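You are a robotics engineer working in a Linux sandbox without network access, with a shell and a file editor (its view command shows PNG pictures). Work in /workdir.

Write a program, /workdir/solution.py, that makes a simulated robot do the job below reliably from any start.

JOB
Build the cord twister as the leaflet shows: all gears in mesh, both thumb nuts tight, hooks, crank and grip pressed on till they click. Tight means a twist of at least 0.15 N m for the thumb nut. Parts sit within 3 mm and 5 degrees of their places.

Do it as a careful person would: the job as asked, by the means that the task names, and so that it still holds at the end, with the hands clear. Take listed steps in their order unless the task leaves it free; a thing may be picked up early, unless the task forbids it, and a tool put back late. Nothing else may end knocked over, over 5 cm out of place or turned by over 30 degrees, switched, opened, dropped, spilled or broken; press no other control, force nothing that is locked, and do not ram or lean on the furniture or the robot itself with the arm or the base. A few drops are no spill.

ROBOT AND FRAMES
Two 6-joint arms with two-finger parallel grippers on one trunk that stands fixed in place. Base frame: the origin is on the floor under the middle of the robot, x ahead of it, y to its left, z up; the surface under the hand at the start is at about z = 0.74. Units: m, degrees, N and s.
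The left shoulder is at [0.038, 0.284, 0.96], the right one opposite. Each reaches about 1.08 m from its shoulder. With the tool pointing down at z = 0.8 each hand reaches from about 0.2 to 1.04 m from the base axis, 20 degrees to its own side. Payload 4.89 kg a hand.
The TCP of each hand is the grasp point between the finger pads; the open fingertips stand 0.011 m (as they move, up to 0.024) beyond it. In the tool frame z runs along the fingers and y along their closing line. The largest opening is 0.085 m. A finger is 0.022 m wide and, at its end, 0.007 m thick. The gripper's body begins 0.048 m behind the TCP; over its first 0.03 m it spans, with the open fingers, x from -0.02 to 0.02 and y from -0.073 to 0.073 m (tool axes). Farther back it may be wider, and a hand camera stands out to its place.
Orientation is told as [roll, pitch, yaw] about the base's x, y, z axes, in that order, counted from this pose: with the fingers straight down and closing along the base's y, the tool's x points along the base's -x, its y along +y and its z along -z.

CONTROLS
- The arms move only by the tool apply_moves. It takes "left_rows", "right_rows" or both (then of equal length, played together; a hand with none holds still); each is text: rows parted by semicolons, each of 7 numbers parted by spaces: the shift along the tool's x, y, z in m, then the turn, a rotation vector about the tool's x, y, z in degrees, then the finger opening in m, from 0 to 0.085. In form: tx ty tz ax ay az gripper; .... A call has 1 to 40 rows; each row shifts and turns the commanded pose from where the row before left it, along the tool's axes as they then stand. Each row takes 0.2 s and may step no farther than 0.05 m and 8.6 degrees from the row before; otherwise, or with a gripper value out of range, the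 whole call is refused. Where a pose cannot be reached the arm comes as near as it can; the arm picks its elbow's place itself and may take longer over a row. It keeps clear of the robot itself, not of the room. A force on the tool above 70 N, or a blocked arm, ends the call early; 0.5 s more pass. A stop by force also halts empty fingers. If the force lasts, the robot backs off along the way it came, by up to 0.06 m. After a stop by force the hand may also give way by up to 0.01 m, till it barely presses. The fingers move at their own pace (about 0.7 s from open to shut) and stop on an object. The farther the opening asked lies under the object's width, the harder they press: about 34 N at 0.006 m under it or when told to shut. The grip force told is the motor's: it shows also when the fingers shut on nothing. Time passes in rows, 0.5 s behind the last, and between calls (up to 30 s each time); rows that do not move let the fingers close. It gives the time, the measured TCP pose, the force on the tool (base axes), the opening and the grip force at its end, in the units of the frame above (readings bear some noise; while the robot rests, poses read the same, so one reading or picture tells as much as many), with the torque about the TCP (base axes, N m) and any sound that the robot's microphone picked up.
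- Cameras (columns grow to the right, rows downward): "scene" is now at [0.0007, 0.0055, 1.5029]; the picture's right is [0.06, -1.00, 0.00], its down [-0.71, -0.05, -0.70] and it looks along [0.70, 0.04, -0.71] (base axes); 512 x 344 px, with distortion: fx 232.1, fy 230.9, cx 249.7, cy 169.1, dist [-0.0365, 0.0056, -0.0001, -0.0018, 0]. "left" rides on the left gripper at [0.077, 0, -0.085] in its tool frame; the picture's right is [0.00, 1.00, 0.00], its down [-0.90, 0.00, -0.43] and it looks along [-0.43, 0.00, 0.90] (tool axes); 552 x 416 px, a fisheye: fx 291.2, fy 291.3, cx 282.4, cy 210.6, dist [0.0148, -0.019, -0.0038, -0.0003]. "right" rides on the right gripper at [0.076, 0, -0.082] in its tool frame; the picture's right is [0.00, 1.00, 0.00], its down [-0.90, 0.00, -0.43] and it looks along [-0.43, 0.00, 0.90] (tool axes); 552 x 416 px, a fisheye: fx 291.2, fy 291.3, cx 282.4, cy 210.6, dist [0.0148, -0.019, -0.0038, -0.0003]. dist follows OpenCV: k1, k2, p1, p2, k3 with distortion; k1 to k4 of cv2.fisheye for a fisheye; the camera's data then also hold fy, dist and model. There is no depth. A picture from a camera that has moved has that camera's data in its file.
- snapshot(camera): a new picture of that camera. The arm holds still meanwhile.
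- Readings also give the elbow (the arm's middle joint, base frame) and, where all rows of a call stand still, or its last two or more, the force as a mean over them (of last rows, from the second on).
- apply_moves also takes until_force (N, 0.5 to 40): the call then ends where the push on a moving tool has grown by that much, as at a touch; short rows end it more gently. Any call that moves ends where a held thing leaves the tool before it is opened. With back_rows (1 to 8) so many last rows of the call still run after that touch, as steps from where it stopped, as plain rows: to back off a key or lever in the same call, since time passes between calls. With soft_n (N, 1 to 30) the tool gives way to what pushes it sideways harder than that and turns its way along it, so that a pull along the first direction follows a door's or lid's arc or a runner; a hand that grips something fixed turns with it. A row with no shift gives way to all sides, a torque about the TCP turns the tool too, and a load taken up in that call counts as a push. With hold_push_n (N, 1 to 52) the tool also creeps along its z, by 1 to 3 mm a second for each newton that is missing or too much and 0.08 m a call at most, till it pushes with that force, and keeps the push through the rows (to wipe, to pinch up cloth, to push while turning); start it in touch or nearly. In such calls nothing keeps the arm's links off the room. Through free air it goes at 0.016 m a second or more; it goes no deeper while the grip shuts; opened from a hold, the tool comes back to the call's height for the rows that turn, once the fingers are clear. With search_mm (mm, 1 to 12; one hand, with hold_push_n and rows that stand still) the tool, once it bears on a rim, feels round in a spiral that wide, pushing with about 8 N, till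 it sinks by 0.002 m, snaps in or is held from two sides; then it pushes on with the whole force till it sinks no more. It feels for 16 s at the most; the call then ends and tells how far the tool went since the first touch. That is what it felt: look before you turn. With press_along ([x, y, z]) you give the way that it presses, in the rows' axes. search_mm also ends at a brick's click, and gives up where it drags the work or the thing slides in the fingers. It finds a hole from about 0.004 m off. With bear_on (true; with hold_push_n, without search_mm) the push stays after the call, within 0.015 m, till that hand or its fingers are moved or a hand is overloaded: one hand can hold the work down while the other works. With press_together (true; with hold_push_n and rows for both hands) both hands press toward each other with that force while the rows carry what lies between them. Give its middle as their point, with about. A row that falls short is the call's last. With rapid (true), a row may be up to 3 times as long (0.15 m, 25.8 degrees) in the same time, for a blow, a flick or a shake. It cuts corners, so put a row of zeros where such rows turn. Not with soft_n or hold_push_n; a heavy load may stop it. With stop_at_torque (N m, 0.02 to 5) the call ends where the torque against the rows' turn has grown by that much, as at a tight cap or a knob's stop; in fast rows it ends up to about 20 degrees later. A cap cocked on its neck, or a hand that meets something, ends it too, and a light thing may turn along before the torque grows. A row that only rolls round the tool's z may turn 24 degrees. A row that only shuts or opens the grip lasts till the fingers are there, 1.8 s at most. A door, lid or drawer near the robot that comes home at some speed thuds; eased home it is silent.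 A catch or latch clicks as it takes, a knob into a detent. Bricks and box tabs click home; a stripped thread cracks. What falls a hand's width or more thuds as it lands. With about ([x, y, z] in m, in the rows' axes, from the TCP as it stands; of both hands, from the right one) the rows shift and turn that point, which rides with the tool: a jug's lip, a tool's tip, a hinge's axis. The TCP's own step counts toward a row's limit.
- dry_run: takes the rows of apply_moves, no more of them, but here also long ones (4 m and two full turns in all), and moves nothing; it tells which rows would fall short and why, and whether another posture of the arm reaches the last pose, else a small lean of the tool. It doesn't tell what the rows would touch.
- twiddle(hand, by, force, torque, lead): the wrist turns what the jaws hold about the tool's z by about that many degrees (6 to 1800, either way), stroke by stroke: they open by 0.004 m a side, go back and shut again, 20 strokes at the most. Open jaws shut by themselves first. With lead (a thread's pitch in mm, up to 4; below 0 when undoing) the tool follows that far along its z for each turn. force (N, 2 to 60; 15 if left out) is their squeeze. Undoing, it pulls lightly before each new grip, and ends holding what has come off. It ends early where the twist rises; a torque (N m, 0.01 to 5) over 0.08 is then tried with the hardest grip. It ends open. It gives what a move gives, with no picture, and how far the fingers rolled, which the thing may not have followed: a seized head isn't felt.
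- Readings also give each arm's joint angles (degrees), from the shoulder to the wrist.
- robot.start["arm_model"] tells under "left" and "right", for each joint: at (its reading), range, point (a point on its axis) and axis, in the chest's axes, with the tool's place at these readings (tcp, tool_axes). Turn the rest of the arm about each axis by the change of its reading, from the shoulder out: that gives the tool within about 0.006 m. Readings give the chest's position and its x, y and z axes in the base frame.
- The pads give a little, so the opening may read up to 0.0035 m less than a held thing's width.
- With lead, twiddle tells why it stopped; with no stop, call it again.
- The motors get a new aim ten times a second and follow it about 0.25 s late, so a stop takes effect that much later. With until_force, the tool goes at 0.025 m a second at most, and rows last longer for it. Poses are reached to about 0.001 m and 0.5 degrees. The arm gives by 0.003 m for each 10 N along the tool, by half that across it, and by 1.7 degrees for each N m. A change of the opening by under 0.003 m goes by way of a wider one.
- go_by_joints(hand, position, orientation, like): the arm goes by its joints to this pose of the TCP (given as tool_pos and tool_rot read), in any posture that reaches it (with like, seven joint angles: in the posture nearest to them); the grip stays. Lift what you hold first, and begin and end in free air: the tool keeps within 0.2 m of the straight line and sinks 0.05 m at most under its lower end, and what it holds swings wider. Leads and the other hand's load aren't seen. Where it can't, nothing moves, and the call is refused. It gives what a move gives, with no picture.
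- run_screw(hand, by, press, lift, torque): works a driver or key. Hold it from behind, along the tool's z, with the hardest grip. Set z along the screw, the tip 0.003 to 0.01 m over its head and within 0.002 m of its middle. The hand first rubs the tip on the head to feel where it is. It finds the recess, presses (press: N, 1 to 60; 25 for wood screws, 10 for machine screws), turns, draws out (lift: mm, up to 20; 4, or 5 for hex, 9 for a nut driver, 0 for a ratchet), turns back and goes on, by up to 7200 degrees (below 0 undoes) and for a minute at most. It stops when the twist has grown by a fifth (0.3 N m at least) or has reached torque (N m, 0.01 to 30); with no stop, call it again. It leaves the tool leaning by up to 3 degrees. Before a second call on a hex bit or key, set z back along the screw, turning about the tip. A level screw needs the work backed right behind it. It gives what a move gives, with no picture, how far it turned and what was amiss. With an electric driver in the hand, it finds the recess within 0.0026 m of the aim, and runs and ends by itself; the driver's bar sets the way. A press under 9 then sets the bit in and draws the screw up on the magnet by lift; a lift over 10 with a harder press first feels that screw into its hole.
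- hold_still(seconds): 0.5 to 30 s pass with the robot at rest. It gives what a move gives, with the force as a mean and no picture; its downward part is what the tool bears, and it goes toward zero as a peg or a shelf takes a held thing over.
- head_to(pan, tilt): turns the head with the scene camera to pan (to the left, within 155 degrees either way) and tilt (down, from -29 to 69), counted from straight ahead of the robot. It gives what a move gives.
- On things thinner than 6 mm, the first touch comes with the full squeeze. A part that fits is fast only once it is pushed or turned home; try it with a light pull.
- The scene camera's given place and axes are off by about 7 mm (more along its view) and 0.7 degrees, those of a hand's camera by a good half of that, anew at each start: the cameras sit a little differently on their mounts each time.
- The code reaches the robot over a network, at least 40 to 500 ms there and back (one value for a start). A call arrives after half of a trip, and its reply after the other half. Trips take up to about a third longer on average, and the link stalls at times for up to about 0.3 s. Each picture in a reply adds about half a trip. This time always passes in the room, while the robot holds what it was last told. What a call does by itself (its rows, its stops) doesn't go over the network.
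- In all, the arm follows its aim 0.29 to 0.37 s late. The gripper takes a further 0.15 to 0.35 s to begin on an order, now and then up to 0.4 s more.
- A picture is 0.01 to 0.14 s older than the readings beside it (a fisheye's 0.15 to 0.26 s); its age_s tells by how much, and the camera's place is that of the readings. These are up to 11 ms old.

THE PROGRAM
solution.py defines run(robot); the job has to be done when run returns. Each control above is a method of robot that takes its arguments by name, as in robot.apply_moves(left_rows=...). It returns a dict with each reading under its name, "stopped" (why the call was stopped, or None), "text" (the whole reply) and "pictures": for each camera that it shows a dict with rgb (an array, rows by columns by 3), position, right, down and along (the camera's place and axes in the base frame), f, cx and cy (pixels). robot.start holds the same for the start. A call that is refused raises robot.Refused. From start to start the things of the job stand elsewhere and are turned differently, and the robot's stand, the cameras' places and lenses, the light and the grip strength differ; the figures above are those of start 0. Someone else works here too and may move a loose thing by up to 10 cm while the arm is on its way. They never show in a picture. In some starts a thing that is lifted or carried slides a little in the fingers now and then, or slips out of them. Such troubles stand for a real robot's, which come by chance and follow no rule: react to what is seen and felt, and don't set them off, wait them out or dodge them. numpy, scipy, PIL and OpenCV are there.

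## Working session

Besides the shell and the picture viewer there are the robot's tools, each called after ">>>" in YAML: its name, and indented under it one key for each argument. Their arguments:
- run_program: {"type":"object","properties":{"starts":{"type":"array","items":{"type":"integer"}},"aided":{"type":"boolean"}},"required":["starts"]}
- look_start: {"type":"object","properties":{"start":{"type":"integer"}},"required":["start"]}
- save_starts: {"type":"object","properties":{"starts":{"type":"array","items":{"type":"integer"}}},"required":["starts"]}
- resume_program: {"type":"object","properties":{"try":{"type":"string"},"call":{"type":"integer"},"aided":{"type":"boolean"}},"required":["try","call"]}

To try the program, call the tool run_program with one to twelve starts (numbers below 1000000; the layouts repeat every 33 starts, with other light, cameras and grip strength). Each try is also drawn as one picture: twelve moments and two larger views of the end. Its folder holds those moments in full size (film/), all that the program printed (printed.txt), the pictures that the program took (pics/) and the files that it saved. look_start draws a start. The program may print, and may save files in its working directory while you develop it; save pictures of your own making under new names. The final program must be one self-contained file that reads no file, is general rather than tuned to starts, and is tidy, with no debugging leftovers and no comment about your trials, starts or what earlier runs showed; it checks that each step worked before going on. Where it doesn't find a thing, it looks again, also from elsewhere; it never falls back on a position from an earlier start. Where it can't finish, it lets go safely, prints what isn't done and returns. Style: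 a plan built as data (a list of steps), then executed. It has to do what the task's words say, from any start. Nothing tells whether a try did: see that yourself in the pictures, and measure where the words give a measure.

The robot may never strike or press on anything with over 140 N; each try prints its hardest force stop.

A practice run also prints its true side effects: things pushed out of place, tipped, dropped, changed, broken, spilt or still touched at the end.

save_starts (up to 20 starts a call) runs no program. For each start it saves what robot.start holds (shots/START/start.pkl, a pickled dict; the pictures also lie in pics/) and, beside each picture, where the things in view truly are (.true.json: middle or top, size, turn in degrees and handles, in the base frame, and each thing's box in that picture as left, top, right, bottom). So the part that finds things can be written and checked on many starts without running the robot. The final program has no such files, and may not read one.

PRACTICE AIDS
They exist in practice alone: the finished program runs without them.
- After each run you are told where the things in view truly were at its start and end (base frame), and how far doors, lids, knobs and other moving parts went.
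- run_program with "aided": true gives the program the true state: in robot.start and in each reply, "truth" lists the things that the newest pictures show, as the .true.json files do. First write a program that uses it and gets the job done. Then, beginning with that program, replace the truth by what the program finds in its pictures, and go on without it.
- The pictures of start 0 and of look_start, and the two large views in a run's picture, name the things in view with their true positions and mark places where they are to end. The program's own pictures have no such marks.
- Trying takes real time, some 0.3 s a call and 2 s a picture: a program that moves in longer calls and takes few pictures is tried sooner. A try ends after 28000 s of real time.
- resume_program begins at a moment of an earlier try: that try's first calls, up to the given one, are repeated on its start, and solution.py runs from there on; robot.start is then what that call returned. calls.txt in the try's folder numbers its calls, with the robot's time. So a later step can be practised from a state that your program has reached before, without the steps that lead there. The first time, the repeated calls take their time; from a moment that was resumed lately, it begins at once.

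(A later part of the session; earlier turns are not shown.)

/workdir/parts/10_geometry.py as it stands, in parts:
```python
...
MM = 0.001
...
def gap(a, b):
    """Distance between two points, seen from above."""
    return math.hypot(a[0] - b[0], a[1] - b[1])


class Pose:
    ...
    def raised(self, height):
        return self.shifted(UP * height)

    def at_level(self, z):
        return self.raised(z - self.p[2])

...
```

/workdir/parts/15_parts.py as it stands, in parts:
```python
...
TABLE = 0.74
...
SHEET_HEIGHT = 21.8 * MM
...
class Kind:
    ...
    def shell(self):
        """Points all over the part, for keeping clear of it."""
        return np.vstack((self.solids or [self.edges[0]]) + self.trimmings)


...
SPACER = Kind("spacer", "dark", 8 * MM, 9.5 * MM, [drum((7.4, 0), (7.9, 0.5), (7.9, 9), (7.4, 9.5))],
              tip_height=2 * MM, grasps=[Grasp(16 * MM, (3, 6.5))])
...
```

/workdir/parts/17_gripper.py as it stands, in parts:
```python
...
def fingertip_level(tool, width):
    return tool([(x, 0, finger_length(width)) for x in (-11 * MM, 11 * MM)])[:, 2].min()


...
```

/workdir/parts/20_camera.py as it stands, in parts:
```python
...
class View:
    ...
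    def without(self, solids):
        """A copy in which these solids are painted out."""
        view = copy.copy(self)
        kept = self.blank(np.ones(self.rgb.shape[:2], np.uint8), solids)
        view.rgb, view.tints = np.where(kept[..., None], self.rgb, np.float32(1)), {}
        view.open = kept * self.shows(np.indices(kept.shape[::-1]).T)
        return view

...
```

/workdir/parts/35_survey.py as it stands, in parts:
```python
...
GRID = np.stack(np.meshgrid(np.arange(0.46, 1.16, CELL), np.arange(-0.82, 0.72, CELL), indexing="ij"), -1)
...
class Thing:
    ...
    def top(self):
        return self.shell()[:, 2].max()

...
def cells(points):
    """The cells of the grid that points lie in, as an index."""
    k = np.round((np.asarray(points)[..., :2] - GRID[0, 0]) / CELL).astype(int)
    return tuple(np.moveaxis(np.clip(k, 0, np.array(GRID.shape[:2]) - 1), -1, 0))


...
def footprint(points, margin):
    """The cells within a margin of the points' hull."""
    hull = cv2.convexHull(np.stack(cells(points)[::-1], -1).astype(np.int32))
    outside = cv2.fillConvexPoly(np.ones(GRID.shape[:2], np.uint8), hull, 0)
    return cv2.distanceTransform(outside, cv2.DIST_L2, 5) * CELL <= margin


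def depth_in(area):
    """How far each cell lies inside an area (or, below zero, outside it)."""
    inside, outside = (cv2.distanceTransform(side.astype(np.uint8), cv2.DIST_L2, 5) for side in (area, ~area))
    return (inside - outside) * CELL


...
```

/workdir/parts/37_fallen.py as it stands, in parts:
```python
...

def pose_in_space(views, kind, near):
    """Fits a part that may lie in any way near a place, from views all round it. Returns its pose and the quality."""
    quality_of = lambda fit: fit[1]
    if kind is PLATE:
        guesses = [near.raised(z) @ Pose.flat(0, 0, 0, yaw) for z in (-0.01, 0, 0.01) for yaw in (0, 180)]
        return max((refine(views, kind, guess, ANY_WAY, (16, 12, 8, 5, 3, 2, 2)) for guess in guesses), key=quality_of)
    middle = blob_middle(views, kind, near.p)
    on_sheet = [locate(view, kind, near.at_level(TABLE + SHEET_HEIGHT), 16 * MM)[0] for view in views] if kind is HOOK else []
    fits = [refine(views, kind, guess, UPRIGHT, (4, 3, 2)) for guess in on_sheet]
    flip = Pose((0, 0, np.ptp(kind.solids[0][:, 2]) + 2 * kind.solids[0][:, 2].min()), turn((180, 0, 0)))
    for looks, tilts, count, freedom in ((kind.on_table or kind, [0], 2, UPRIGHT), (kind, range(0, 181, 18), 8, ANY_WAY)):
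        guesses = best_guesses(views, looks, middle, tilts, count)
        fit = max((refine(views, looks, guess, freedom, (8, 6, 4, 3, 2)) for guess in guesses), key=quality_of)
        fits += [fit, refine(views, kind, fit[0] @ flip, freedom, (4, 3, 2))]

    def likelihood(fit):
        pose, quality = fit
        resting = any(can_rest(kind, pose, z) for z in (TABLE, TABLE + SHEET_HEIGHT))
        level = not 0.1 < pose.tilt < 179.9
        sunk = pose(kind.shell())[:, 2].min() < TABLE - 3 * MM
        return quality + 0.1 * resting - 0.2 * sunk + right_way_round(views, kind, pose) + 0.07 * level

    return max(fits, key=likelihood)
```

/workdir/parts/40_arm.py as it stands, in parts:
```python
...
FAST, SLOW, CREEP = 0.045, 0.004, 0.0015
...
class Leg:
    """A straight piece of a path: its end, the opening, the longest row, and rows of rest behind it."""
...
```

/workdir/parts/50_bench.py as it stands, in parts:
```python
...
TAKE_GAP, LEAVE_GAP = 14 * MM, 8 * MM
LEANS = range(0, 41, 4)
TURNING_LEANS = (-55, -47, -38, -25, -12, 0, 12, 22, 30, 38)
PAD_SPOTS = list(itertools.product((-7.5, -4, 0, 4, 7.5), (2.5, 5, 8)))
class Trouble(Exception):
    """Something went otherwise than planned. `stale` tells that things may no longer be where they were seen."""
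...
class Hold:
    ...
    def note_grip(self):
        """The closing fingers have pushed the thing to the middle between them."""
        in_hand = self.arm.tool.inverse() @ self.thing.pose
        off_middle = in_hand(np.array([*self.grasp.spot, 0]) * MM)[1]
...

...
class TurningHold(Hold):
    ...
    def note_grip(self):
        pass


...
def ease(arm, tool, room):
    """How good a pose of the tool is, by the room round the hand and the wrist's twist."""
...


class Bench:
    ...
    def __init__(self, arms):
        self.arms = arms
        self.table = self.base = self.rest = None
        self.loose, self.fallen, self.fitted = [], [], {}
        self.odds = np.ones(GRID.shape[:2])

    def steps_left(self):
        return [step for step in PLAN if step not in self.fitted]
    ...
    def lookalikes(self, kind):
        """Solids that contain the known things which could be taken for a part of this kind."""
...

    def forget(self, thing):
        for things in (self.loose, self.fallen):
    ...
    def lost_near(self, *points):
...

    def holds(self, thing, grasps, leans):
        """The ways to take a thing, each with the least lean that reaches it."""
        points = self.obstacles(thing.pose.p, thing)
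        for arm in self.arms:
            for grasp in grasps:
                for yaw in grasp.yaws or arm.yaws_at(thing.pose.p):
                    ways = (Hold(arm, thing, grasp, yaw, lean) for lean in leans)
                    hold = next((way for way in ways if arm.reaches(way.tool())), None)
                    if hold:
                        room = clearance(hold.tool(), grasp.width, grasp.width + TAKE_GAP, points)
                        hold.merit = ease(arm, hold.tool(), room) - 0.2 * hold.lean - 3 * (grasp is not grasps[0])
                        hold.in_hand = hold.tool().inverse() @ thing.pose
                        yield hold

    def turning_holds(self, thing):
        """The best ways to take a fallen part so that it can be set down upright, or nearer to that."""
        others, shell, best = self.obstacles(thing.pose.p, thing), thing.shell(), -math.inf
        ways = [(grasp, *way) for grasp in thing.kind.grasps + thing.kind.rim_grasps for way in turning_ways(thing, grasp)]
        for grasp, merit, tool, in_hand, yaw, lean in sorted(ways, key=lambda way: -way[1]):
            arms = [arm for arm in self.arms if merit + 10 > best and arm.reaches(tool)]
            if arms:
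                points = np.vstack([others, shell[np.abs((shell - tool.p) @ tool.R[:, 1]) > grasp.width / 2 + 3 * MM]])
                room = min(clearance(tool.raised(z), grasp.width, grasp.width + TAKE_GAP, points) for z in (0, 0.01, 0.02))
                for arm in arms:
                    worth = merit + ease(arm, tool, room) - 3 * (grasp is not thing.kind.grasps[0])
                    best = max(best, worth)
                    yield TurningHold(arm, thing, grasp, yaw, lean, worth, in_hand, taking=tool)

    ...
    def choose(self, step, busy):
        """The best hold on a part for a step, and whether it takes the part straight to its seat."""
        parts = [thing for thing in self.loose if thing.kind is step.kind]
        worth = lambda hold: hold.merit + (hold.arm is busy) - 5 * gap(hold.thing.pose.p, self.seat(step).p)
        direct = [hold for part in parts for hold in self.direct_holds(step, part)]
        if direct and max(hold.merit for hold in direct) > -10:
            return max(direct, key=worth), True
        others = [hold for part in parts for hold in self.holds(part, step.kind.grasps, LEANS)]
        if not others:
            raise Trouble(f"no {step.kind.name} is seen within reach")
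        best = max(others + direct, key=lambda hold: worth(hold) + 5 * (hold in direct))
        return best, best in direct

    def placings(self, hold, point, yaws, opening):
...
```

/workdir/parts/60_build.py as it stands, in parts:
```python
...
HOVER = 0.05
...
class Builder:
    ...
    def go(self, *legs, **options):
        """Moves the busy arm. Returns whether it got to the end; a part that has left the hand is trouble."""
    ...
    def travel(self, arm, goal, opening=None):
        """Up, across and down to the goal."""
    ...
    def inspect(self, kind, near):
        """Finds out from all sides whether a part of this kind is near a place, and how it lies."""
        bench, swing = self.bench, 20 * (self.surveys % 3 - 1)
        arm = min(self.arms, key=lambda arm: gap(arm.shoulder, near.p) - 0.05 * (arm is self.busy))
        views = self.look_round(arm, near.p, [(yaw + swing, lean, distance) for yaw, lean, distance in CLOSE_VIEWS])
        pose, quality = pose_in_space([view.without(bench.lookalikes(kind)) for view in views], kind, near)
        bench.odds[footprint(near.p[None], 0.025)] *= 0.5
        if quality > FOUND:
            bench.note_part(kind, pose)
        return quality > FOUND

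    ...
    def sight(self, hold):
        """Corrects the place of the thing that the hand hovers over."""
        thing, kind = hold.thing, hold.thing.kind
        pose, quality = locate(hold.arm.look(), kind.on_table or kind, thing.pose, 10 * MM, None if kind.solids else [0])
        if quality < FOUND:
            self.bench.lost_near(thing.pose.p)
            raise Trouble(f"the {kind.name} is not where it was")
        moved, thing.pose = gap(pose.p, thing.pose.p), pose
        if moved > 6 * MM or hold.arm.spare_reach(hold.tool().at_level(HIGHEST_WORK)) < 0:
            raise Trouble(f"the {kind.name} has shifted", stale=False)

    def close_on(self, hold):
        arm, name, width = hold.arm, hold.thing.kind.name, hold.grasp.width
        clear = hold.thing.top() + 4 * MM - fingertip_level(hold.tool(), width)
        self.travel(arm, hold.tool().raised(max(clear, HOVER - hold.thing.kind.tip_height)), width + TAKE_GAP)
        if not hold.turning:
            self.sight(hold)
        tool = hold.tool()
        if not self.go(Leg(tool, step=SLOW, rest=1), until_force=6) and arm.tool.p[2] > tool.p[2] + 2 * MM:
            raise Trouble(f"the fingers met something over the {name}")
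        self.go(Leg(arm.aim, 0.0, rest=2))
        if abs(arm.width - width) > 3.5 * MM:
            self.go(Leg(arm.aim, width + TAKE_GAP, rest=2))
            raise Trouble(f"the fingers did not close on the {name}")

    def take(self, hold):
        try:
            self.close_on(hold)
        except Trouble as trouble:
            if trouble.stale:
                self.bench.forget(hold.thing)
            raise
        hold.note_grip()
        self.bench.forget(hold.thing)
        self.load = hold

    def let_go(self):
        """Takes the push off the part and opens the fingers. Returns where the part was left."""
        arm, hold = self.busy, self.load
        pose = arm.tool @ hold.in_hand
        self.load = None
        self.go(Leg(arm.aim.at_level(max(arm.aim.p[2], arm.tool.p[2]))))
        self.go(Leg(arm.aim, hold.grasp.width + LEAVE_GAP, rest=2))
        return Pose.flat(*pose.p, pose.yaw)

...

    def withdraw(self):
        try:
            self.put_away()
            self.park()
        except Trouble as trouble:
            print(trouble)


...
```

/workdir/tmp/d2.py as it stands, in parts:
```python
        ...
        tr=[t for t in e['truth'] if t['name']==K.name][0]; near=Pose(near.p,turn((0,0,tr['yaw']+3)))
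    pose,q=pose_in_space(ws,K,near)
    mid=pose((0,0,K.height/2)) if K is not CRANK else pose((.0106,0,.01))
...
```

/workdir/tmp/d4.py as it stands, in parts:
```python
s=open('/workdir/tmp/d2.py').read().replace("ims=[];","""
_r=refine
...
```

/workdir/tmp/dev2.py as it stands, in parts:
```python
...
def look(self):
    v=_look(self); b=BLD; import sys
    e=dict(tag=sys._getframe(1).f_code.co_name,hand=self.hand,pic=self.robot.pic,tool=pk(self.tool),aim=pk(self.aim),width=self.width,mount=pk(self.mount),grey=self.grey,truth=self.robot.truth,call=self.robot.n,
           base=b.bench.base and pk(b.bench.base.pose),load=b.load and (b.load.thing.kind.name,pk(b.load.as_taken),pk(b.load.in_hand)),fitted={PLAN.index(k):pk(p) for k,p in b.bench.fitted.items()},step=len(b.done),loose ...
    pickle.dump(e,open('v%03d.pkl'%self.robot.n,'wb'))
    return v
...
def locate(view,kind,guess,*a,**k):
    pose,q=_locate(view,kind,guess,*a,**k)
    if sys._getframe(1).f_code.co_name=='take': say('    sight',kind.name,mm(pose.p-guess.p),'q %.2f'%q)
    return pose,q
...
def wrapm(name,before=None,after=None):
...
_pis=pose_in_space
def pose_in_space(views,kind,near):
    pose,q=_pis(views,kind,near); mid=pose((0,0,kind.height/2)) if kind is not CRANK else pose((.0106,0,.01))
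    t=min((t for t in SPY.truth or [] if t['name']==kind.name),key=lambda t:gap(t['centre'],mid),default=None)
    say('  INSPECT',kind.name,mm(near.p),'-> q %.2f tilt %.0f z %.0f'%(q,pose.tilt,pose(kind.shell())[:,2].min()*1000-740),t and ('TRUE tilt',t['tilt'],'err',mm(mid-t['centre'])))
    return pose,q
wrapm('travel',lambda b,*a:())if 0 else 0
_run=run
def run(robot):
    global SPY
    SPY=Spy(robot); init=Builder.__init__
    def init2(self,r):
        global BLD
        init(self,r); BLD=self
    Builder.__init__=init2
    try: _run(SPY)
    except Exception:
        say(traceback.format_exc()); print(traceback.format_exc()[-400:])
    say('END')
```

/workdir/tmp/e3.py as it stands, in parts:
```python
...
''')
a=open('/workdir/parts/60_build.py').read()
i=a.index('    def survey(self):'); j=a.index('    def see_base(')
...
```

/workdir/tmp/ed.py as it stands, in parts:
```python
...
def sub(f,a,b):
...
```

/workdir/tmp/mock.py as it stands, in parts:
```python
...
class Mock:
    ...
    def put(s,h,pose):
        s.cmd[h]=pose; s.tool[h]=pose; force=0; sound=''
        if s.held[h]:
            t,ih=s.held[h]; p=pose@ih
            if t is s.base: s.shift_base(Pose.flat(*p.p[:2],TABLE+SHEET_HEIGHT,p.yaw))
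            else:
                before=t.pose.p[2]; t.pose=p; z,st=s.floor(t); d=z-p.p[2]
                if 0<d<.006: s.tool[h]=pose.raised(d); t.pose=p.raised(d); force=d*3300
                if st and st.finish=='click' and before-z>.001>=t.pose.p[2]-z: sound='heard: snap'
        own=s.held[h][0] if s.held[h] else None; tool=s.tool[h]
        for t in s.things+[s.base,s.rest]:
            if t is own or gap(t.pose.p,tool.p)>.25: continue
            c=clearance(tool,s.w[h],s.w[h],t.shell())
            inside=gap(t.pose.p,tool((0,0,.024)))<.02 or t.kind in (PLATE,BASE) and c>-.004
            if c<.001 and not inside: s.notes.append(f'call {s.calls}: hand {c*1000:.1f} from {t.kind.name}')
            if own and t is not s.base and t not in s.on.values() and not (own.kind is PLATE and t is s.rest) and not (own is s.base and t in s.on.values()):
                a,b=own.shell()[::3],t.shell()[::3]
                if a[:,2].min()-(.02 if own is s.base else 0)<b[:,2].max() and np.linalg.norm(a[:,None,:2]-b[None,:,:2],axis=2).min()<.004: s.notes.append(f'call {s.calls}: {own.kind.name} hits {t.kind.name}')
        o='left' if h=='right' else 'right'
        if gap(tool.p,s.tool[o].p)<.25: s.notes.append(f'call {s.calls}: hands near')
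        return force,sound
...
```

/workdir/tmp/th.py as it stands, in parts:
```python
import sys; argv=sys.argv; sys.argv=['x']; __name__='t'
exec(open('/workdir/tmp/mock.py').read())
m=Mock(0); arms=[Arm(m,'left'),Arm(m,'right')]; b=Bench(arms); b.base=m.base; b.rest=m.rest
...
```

View /workdir/tmp/m.png

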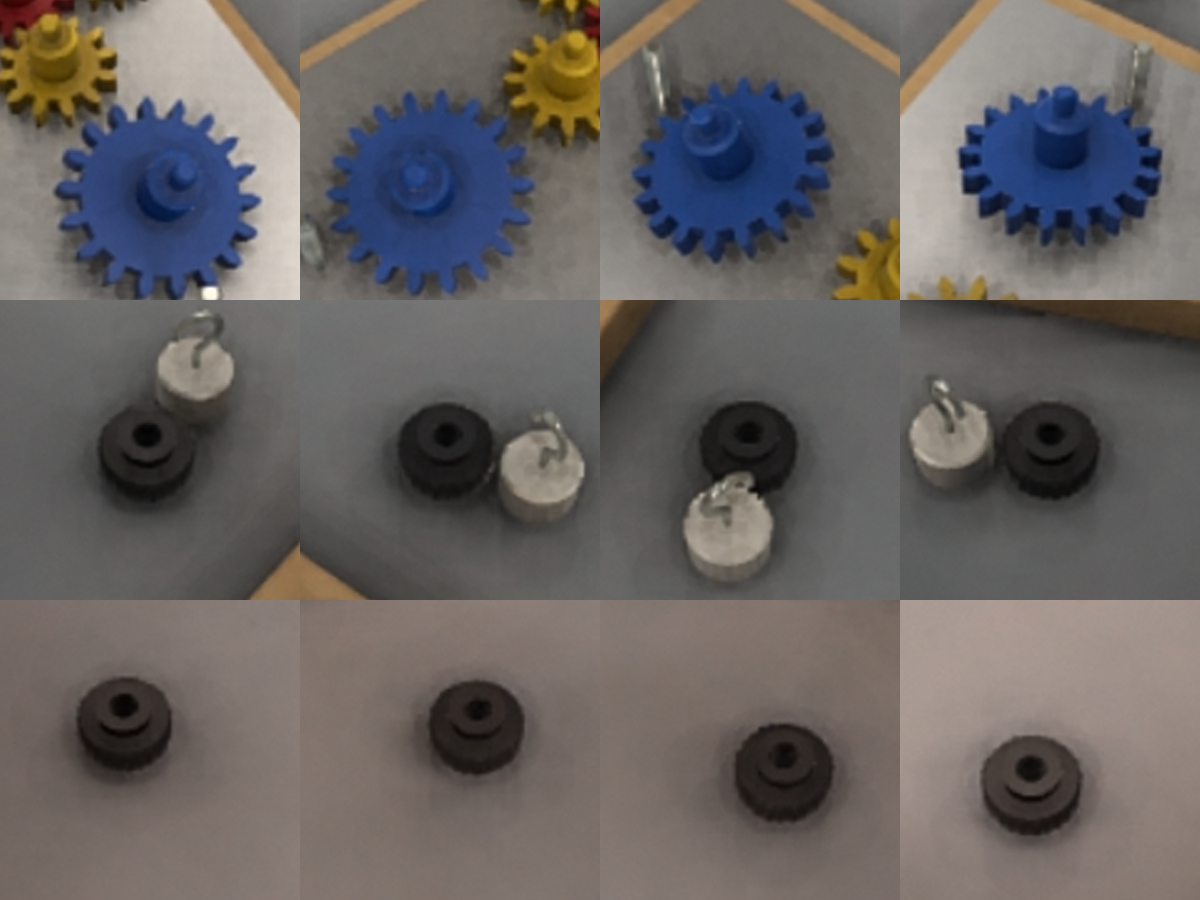

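```bash
cd /workdir/tmp; cat > e5.py <<'EOF'
from ed import sub
sub('37','''def pose_in_space(views, kind, near):
    """Fits a part that may lie in any way near a place, from views all round it. Returns its pose and the quality."""''',
'''def pose_in_space(views, kind, near, floor):
    """Fits a part that lies in any way near a place and above a level, from views all round it.
    Returns its pose and the quality."""''')
sub('37','min() < TABLE - 3 * MM','min() < floor - 3 * MM')
sub('37','''    return max(fits, key=likelihood)
''','''    pose, quality = max(fits, key=likelihood)
    return pose @ flip if kind is SPACER and pose.tilt > 90 else pose, quality


''')
sub('60','''        pose, quality = pose_in_space([view.without(bench.lookalikes(kind)) for view in views], kind, near)
''','''        floor = TABLE + SHEET_HEIGHT * (depth_in(footprint(bench.base.shell(), 0))[cells(near.p)] > 0.03)
        pose, quality = pose_in_space([view.without(bench.lookalikes(kind)) for view in views], kind, near, floor)
''')
sub('50','''        self.odds = np.ones(GRID.shape[:2])
''','''        self.odds = np.ones(GRID.shape[:2])
        self.failed_grasps = []
''')
sub('50','''    def holds(self, thing, grasps, leans):''','''    def setback(self, tool):
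        """What a pose of the tool loses in merit for being like ones at which a grasp has failed."""
        return 8 * sum(gap(failed.p, tool.p) < 8 * MM and np.trace(failed.R.T @ tool.R) > 2.85 for failed in self.failed_grasps)

    def holds(self, thing, grasps, leans):''')
sub('50','''                        hold.merit = ease(arm, hold.tool(), room) - 0.2 * hold.lean - 3 * (grasp is not grasps[0])
''','''                        hold.merit = (ease(arm, hold.tool(), room) - self.setback(hold.tool())
                                      - 0.2 * hold.lean - 3 * (grasp is not grasps[0]))
''')
sub('50','worth = merit + ease(arm, tool, room) - 3 *','worth = merit + ease(arm, tool, room) - self.setback(tool) - 3 *')
sub('50','''        return best, best in direct
''','''        if best.merit < CRAMPED:
            best = max([best, *self.turning_holds(best.thing)], key=lambda hold: hold.merit)
        return best, best in direct
''')
sub('50','for hold in direct) > -10:','for hold in direct) > CRAMPED:')
sub('50','''LEANS = range(0, 41, 4)
''','''CRAMPED = -10.0
LEANS = range(0, 41, 4)
''')
a=open('/workdir/parts/60_build.py').read()
i=a.index('    def close_on('); j=a.index('    def let_go(')
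a=a[:i]+'''    def take(self, hold):
        arm, thing, width = hold.arm, hold.thing, hold.grasp.width
        clear = thing.top() + 4 * MM - fingertip_level(hold.tool(), width)
        self.travel(arm, hold.tool().raised(max(clear, HOVER - thing.kind.tip_height)), width + TAKE_GAP)
        if not hold.turning:
            self.sight(hold)
        tool = hold.tool()
        down = self.go(Leg(tool, step=SLOW, rest=1), until_force=6) or arm.tool.p[2] < tool.p[2] + 2 * MM
        if down:
            self.go(Leg(arm.aim, 0.0, rest=2))
        self.bench.forget(thing)
        if not down or abs(arm.width - width) > 3.5 * MM:
            self.bench.failed_grasps.append(tool)
            self.go(Leg(arm.aim, width + TAKE_GAP, rest=2))
            raise Trouble(f"the fingers did not get {'a hold on' if down else 'down to'} the {thing.kind.name}")
        hold.note_grip()
        self.load = hold

'''+a[j:]
i=a.index('    def withdraw(')
j=a.index('def run(')
a=a[:i]+'''    def lay_down_here(self):
        if self.load:
            self.go(Leg(self.busy.aim.at_level(TABLE), step=SLOW), until_force=4)
            self.let_go()

    def withdraw(self):
        """Frees the hand, on a free place if it can, and takes the arm away from the work."""
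        for action in (self.put_away, self.lay_down_here, self.park):
            try:
                action()
            except (Trouble, self.robot.Refused) as trouble:
                print(trouble)


'''+a[j:]
open('/workdir/parts/60_build.py','w').write(a)
sub('60','''            self.bench.lost_near(thing.pose.p)
            raise Trouble(f"the {kind.name} is not where it was")''','''            self.bench.forget(thing)
            self.bench.lost_near(thing.pose.p)
            raise Trouble(f"the {kind.name} is not where it was")''')
sub('60','''            except Trouble as trouble:
                print(f"{step.kind.name}: {trouble}")
                self.stale |= trouble.stale
''','''            except (Trouble, self.robot.Refused) as trouble:
                print(f"{step.kind.name}: {trouble}")
                self.stale |= getattr(trouble, "stale", True)
''')
D='/workdir/tmp/dev2.py'
sub(D,"f_code.co_name=='take'","f_code.co_name=='sight'")
sub(D,"tag=sys._getframe(1).f_code.co_name,","tag=next(n for n in (sys._getframe(k).f_code.co_name for k in (1,2,3,4)) if n not in ('look_from','look_round','g')),")
sub(D,"def pose_in_space(views,kind,near):\n    pose,q=_pis(views,kind,near)","def pose_in_space(views,kind,near,floor):\n    pose,q=_pis(views,kind,near,floor)")
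sub(D,"wrapm('travel',lambda b,*a:())if 0 else 0\n","")
sub('/workdir/tmp/d2.py','pose_in_space(ws,K,near)','pose_in_space(ws,K,near,TABLE)')
sub('/workdir/tmp/mock.py',"s.notes.append(f'call {s.calls}: hands near')","s.notes.append(f'call {s.calls}: hands near {tool.p} {s.tool[o].p}')")
EOF
python3 e5.py; sed -i 's/^\(# ------------------------------------------------------------------ the arms\)$/\1/' ../parts/40_arm.py; (OMP_NUM_THREADS=1 python3 mock.py 2 5 > m0.txt 2>&1 &  OMP_NUM_THREADS=1 EV="[mover(BASE),slipper(HOOK,0)]" python3 mock.py 6 7 > m1.txt 2>&1; wait); cat m0.txt m1.txt
```

```text
The cord twister is built.
== 2: on 17 picks 20 shots 94 calls 397 sim 1107 base moved [-0.09 -0.  ] cpu 49 ['call 53: hands near [ 0.62  -0.26   0.841] [ 0.55 -0.5   1.  ]']
The cord twister is built.
== 5: on 17 picks 21 shots 94 calls 405 sim 1130 base moved [0. 0.] cpu 48 ['call 46: hands near [0.592 0.273 0.841] [0.55 0.5  1.  ]']
idler gear: the base is not where it was
idler gear: the base is out of reach
idler gear: the base is out of reach
idler gear: the base is out of reach
idler gear: the base is out of reach
idler gear: the base is out of reach
idler gear: the base is out of reach
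idler gear: the base is out of reach
idler gear: the base is out of reach
idler gear: the base is out of reach
Not fitted: idler gear, hook gear, hook gear, hook gear, hook gear, large gear, spacer, spacer, cross plate, thumb nut, thumb nut, cord hook, cord hook, cord hook, cord hook, crank, crank grip
== 6: on 0 picks 3 shots 94 calls 262 sim 423 base moved [ 0.07  -0.018] cpu 186 []
idler gear: the base is not where it was
The cord twister is built.
== 7: on 17 picks 17 shots 100 calls 385 sim 1078 base moved [-0.067  0.044] cpu 56 []
```

```bash
cd /workdir; ls; wc -l parts/*; cat tmp/mk.sh
```

```text
__pycache__
parts
pics
runs
shots
solution.py
src
start0
tmp
   13 parts/00_head.py
   80 parts/10_geometry.py
  146 parts/15_parts.py
   35 parts/17_gripper.py
   33 parts/18_plan.py
  150 parts/20_camera.py
  121 parts/30_fit.py
  152 parts/35_survey.py
   93 parts/37_fallen.py
  148 parts/40_arm.py
  357 parts/50_bench.py
  461 parts/60_build.py
 1789 total
#!/bin/bash
cd /workdir; if [ "$1" = final ]; then cat parts/*.py > solution.py; elif [ "$1" = sab ]; then cat parts/*.py tmp/dev2.py tmp/sab.py > solution.py; else cat parts/*.py tmp/dev2.py > solution.py; fi; python3 -m py_compile solution.py && wc -l solution.py
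```

```bash
cd /workdir; cat parts/00_head.py parts/10_geometry.py parts/15_parts.py parts/17_gripper.py parts/18_plan.py
```

```text
"""Builds the cord twister: finds the parts with the hand cameras, then works through the leaflet's steps."""

import copy
import itertools
import math
from dataclasses import dataclass, field

import cv2
import numpy as np
from scipy.optimize import least_squares
from scipy.spatial.transform import Rotation


# ------------------------------------------------------------------ geometry

MM = 0.001
UP = np.array([0.0, 0.0, 1.0])
TOOL_DOWN = np.diag([-1.0, 1.0, -1.0])


def turn(vector):
    """Rotation matrix of a rotation vector given in degrees."""
    return cv2.Rodrigues(np.radians(np.asarray(vector, float)))[0]


def turn_vector(matrix):
    return Rotation.from_matrix(matrix).as_rotvec(degrees=True)


def wrap(angle, period=360.0):
    return (angle + period / 2) % period - period / 2


def bearing(vector):
    return math.degrees(math.atan2(vector[1], vector[0]))


def gap(a, b):
    """Distance between two points, seen from above."""
    return math.hypot(a[0] - b[0], a[1] - b[1])


class Pose:
    """A place p and a rotation R."""

    def __init__(self, p=(0, 0, 0), R=None):
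        self.p = np.array(p, float)
        self.R = np.eye(3) if R is None else R

    @staticmethod
    def flat(x, y, z, yaw=0.0):
        return Pose((x, y, z), turn((0, 0, yaw)))

    def __matmul__(self, other):
        return Pose(self(other.p), self.R @ other.R)

    def __call__(self, points):
        return np.asarray(points, float) @ self.R.T + self.p

    def inverse(self):
        return Pose(-self.R.T @ self.p, self.R.T)

    def shifted(self, shift):
        return Pose(self.p + shift, self.R)

    def raised(self, height):
        return self.shifted(UP * height)

    def at_level(self, z):
        return self.raised(z - self.p[2])

    def nudged(self, step):
        """Shifted by step[:3] (mm) and turned in place by step[3:] (degrees), in the outer axes."""
        return Pose(self.p + step[:3] * MM, turn(step[3:]) @ self.R)

    @property
    def yaw(self):
        return bearing(self.R[:, 0])

    @property
    def tilt(self):
        return math.degrees(math.acos(np.clip(self.R[2, 2], -1, 1)))


def tool_axes(yaw, lean=0.0):
    """Tool pointing down, turned by yaw, with its fingers swung away from the camera by lean."""
    return turn((0, 0, yaw)) @ turn((0, -lean, 0)) @ TOOL_DOWN


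def tool_yaw(R):
    return bearing(np.cross(R[:, 1], UP))


# ------------------------------------------------------------------ the kit (sizes in mm)

def drum(*profile, at=(0, 0)):
    """Convex turned solid from (radius, height) pairs."""
    angle = np.linspace(0, 2 * np.pi, 40, endpoint=False)
    return np.vstack([np.c_[at[0] + r * np.cos(angle), at[1] + r * np.sin(angle), np.full(40, z)]
                      for r, z in profile]) * MM


def block(xs, ys, zs):
    return np.array([(x, y, z) for x in xs for y in ys for z in zs], float) * MM


def face(a, b, z):
    """Points all over a level rectangle."""
    return block(np.linspace(-a, a, a // 4), np.linspace(-b, b, b // 4), [z])


def gear(teeth, spigot):
    pitch = 1.5 * teeth
    tooth = np.vstack([block([pitch + r], (-w, w), (0, 7.5)) for r, w in ((-4.7, 1.8), (-0.4, 2.0), (2.6, 0.7))])
    solids = [drum((pitch - 3.7, 0), (pitch - 3.7, 7.5)), drum((7.9, 7.5), (7.9, 21.5), (6.7, 22.7))]
    solids += [tooth @ turn((0, 0, 360 * k / teeth)).T for k in range(teeth)]
    return solids + [drum((3.2, 22.7), (3.2, 29.2), (2.4, 30))] * spigot


def straight_edge(start, end, z):
    """Samples (point, normal) of a level edge that has its material on the left."""
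    start, end = np.array(start, float), np.array(end, float)
    length = np.linalg.norm(end - start)
    along = (end - start) / length
    return [((*(start + along * s), z), (along[1], -along[0], 0)) for s in np.arange(1.5, length - 1, 2.0)]


def round_edge(centre, radius, z, side, span=(0, 360)):
    """Samples of a level arc with the material inside (side 1) or outside (side -1)."""
    count = int(radius * math.radians(span[1] - span[0]) / 1.3) + 2
    return [((centre[0] + radius * math.cos(a), centre[1] + radius * math.sin(a), z),
             (side * math.cos(a), side * math.sin(a), 0)) for a in np.radians(np.linspace(*span, count, endpoint=False))]


def edge_table(samples):
    points, normals = (np.array(column, float) for column in zip(*samples))
    return points * MM, normals


def rectangle_edges(a, b, z, way):
    corners = [(a, b), (-a, b), (-a, -b), (a, -b)][::way]
    return [s for k in range(4) for s in straight_edge(corners[k - 1], corners[k], z)]


TABLE = 0.74
REST_HEIGHT = 16 * MM
SHEET_HEIGHT = 21.8 * MM
CROSS = 25.0
IDLER_PIN = (CROSS, 0)
HOOK_PINS = [(CROSS - 36, 0), (CROSS + 36, 0), (CROSS, 36), (CROSS, -36)]
LARGE_PIN = (CROSS - 81, 0)
PINS = [IDLER_PIN, *HOOK_PINS, LARGE_PIN]
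STUDS = [(-107, 0), (107, 0)]
PIN_ROW = sorted(u for u, v in PINS + STUDS if v == 0)
CRANK_ARM = 25.0


def plate_edges(bar=15.0, arm=15.0):
    samples = []
    for s in (1, -1):
        for a, b in (((113, bar), (CROSS + arm + 3, bar)), ((CROSS + arm, bar + 3), (CROSS + arm, 40)),
                     ((CROSS - arm, 40), (CROSS - arm, bar + 3)), ((CROSS - arm - 3, bar), (-113, bar))):
            samples += straight_edge(*[(x, s * y) for x, y in (a, b)][::s], 8)
        samples += straight_edge((s * 121, -s * 7), (s * 121, s * 7), 8)
    for holes, radius in ((PINS, 8.55), (STUDS, 3.45)):
        samples += [s for hole in holes for s in round_edge(hole, radius, 8, -1)]
    return edge_table(samples)


@dataclass
class Grasp:
    """Where the fingers close: the part's width there, heights at which it has that width, the spot on the part,
    and the tool's yaws on it (None for any)."""
    width: float
    band: tuple
    spot: tuple = (0, 0)
    yaws: tuple = None


@dataclass(eq=False)
class Kind:
    """What a part looks like and how it is held. Its origin is the middle of its underside."""
    name: str
    tint: str
    radius: float
    height: float
    solids: list = None
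    edges: tuple = None
    period: float = 0.0
    tip_height: float = 0.0
    grasps: list = None
    rim_grasps: list = field(default_factory=list)
    on_table: object = None
    trimmings: list = field(default_factory=list)

    @property
    def middle(self):
        return np.vstack(self.solids or [self.edges[0]]).mean(0)

    def shell(self):
        """Points all over the part, for keeping clear of it."""
        return np.vstack((self.solids or [self.edges[0]]) + self.trimmings)


def gear_kind(name, tint, teeth, spigot):
    radius = (1.5 * teeth + 2.6) * MM
    return Kind(name, tint, radius, (30 if spigot else 22.7) * MM, gear(teeth, spigot), period=360 / teeth,
                tip_height=10.5 * MM, grasps=[Grasp(16 * MM, (14, 19))], rim_grasps=[Grasp(2 * radius, (2.5, 5))])


IDLER = gear_kind("idler gear", "red", 12, False)
HOOK_GEAR = gear_kind("hook gear", "yellow", 12, True)
LARGE_GEAR = gear_kind("large gear", "blue", 18, True)
SPACER = Kind("spacer", "dark", 8 * MM, 9.5 * MM, [drum((7.4, 0), (7.9, 0.5), (7.9, 9), (7.4, 9.5))],
              tip_height=2 * MM, grasps=[Grasp(16 * MM, (3, 6.5))])
NUT = Kind("thumb nut", "dark", 13 * MM, 14 * MM, [drum((12.8, 5), (12.8, 13.5)), drum((7.5, 0), (7.5, 5))],
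           tip_height=3 * MM, grasps=[Grasp(26 * MM, (7.5, 11))])
HOOK = Kind("cord hook", "any", 10.5 * MM, 37 * MM, [drum((9.3, 0), (10.4, 1.2), (10.4, 13.5))],
            tip_height=3 * MM, grasps=[Grasp(21 * MM, (4, 11))], trimmings=[drum((9, 28), (5, 37))],
            on_table=Kind("top of a cord hook", "white", 10.5 * MM, 14 * MM, [drum((10.5, 13.5))]))
CRANK = Kind("crank", "green", 32 * MM, 20 * MM,
             [drum((10.2, 0), (10.2, 12)), np.vstack([drum((6.5, 0), (6.5, 12), at=(x, 0)) for x in (0, CRANK_ARM)])],
             period=360, tip_height=2.5 * MM, trimmings=[drum((3, 20), at=(CRANK_ARM, 0))],
             grasps=[Grasp(21 * MM, (3, 9), yaws=(0, 180)), Grasp(42 * MM, (3, 9), (10.6, 0), (90, -90))])
GRIP = Kind("crank grip", "red", 8 * MM, 27.2 * MM, [drum((6.3, 0), (8, 8), (8, 21.4), (5.2, 27.2))],
            tip_height=7 * MM, grasps=[Grasp(16 * MM, (10.5, 18))])
PLATE_BLOCKS = [block((-121, 121), (-15, 15), (0, 8)), block((CROSS - 15, CROSS + 15), (-52, 52), (0, 8))]
PLATE = Kind("cross plate", "pale", 122 * MM, 8 * MM, edges=plate_edges(), period=360, tip_height=1.5 * MM,
             trimmings=[face(118, 12, 8), *PLATE_BLOCKS], grasps=[Grasp(30 * MM, (6,), (-7, 0), (0, 180))]
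             + [Grasp(30 * MM, (6,), (CROSS, v), (90, -90)) for v in (36, -36)])
PLATE_REST = Kind("rest of the plate", "pale", 98 * MM, REST_HEIGHT, edges=edge_table(rectangle_edges(97, 24, 16, 1)),
                  trimmings=[face(92, 19, 16)])
BASE = Kind("base", "wood", 157 * MM, 32 * MM, period=360, tip_height=2 * MM,
            edges=edge_table(rectangle_edges(130, 62, 0, -1) + rectangle_edges(139.6, 69.7, -1.2, 1)),
            trimmings=[face(132, 62, -1.2)] + [drum((3, 12), at=pin) for pin in PINS]
            + [drum((3, 11), (3, 21), (3, 31.2), at=stud) for stud in STUDS],
            grasps=[Grasp((b - a + 5.5) * MM, (), ((a + b) / 2, 0), (90, -90)) for a, b in zip(PIN_ROW, PIN_ROW[1:])])


# ------------------------------------------------------------------ the gripper

def finger_length(width):
    """How far the fingertips stand beyond the TCP at an opening."""
    return float(np.interp(width, (0, 0.015, 0.026, 0.04, 0.06, 0.085), (0.024, 0.0243, 0.0238, 0.0224, 0.0187, 0.011)))


def fingertip_level(tool, width):
    return tool([(x, 0, finger_length(width)) for x in (-11 * MM, 11 * MM)])[:, 2].min()


def gripper_solids(width):
    """The fingers and the gripper's body in the tool's axes."""
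    w, tip = width / 2 / MM, finger_length(width) / MM
    solids = [block((-38, 38), (-45, 45), (-60, -75)), block((-20, 20), (-73, 73), (-48, -75))]
    for s in (1, -1):
        knuckle = block((-15, 15), (s * w, s * (w + 25)), (tip - 36, tip - 52))
        solids += [block((-11, 11), (s * w, s * (w + 7.5)), (tip, tip - 38)),
                   np.vstack([block((-8, 8), (s * (w + 6), s * (w + 10)), [tip - 8]), knuckle]),
                   np.vstack([knuckle, block((-20, 20), (s * 8, s * 70), [-60])])]
    return solids


def clearance(tool, shut, opening, points):
    """The least distance from points to the hand, with its fingers anywhere between two widths."""
    x, y, z = (tool.inverse()(points) / MM).T
    above_tips = finger_length(shut) / MM - z
    half_x = np.interp(above_tips, (0, 38, 70, 100, 105), (11, 12, 20, 20, 58))
    outer = np.minimum(opening / 2 / MM + np.interp(above_tips, (0, 6, 7, 46, 95), (7.5, 7.5, 13, 32, 60)), 75)
    inner = np.where(above_tips < 65, shut / 2 / MM, 0)
    fingers = np.max([np.abs(x) - half_x, np.abs(y) - outer, inner - np.abs(y), -3 * above_tips], 0)
    camera = np.max([np.abs(x - 78) - 17, np.abs(y) - 25, z + 84], 0)
    return min(fingers.min(), camera.min()) * MM


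# ------------------------------------------------------------------ the leaflet

@dataclass(eq=False)
class Step:
    """One part to fit: its spot and level on the base, how far above that it meets its pin (mm), how it is made
    fast, and the earlier step whose part it meshes with or sits on."""
    kind: Kind
    spot: tuple
    level: float
    entry: float
    finish: str = "rest"
    mate: object = None


IDLER_STEP = Step(IDLER, IDLER_PIN, 0, 12)
HOOK_GEAR_STEPS = [Step(HOOK_GEAR, pin, 0, 12, mate=IDLER_STEP) for pin in HOOK_PINS]
CRANK_STEP = Step(CRANK, LARGE_PIN, 22.7, 7.3, "click")
PLAN = [
    IDLER_STEP,
    *HOOK_GEAR_STEPS,
    Step(LARGE_GEAR, LARGE_PIN, 0, 12, mate=HOOK_GEAR_STEPS[0]),
    *[Step(SPACER, stud, 0, 31.2) for stud in STUDS],
    Step(PLATE, (0, 0), 9.5, 21.7),
    *[Step(NUT, stud, 17.5, 13.7, "screw") for stud in STUDS],
    *[Step(HOOK, pin, 22.7, 7.3, "click") for pin in HOOK_PINS],
    CRANK_STEP,
    Step(GRIP, (LARGE_PIN[0] + CRANK_ARM, 0), 34.7, 7.5, "click", CRANK_STEP),
]
THREAD_PITCH = 1.0
THREAD_START = 5.8 * MM
NUT_TORQUE = 0.25
```

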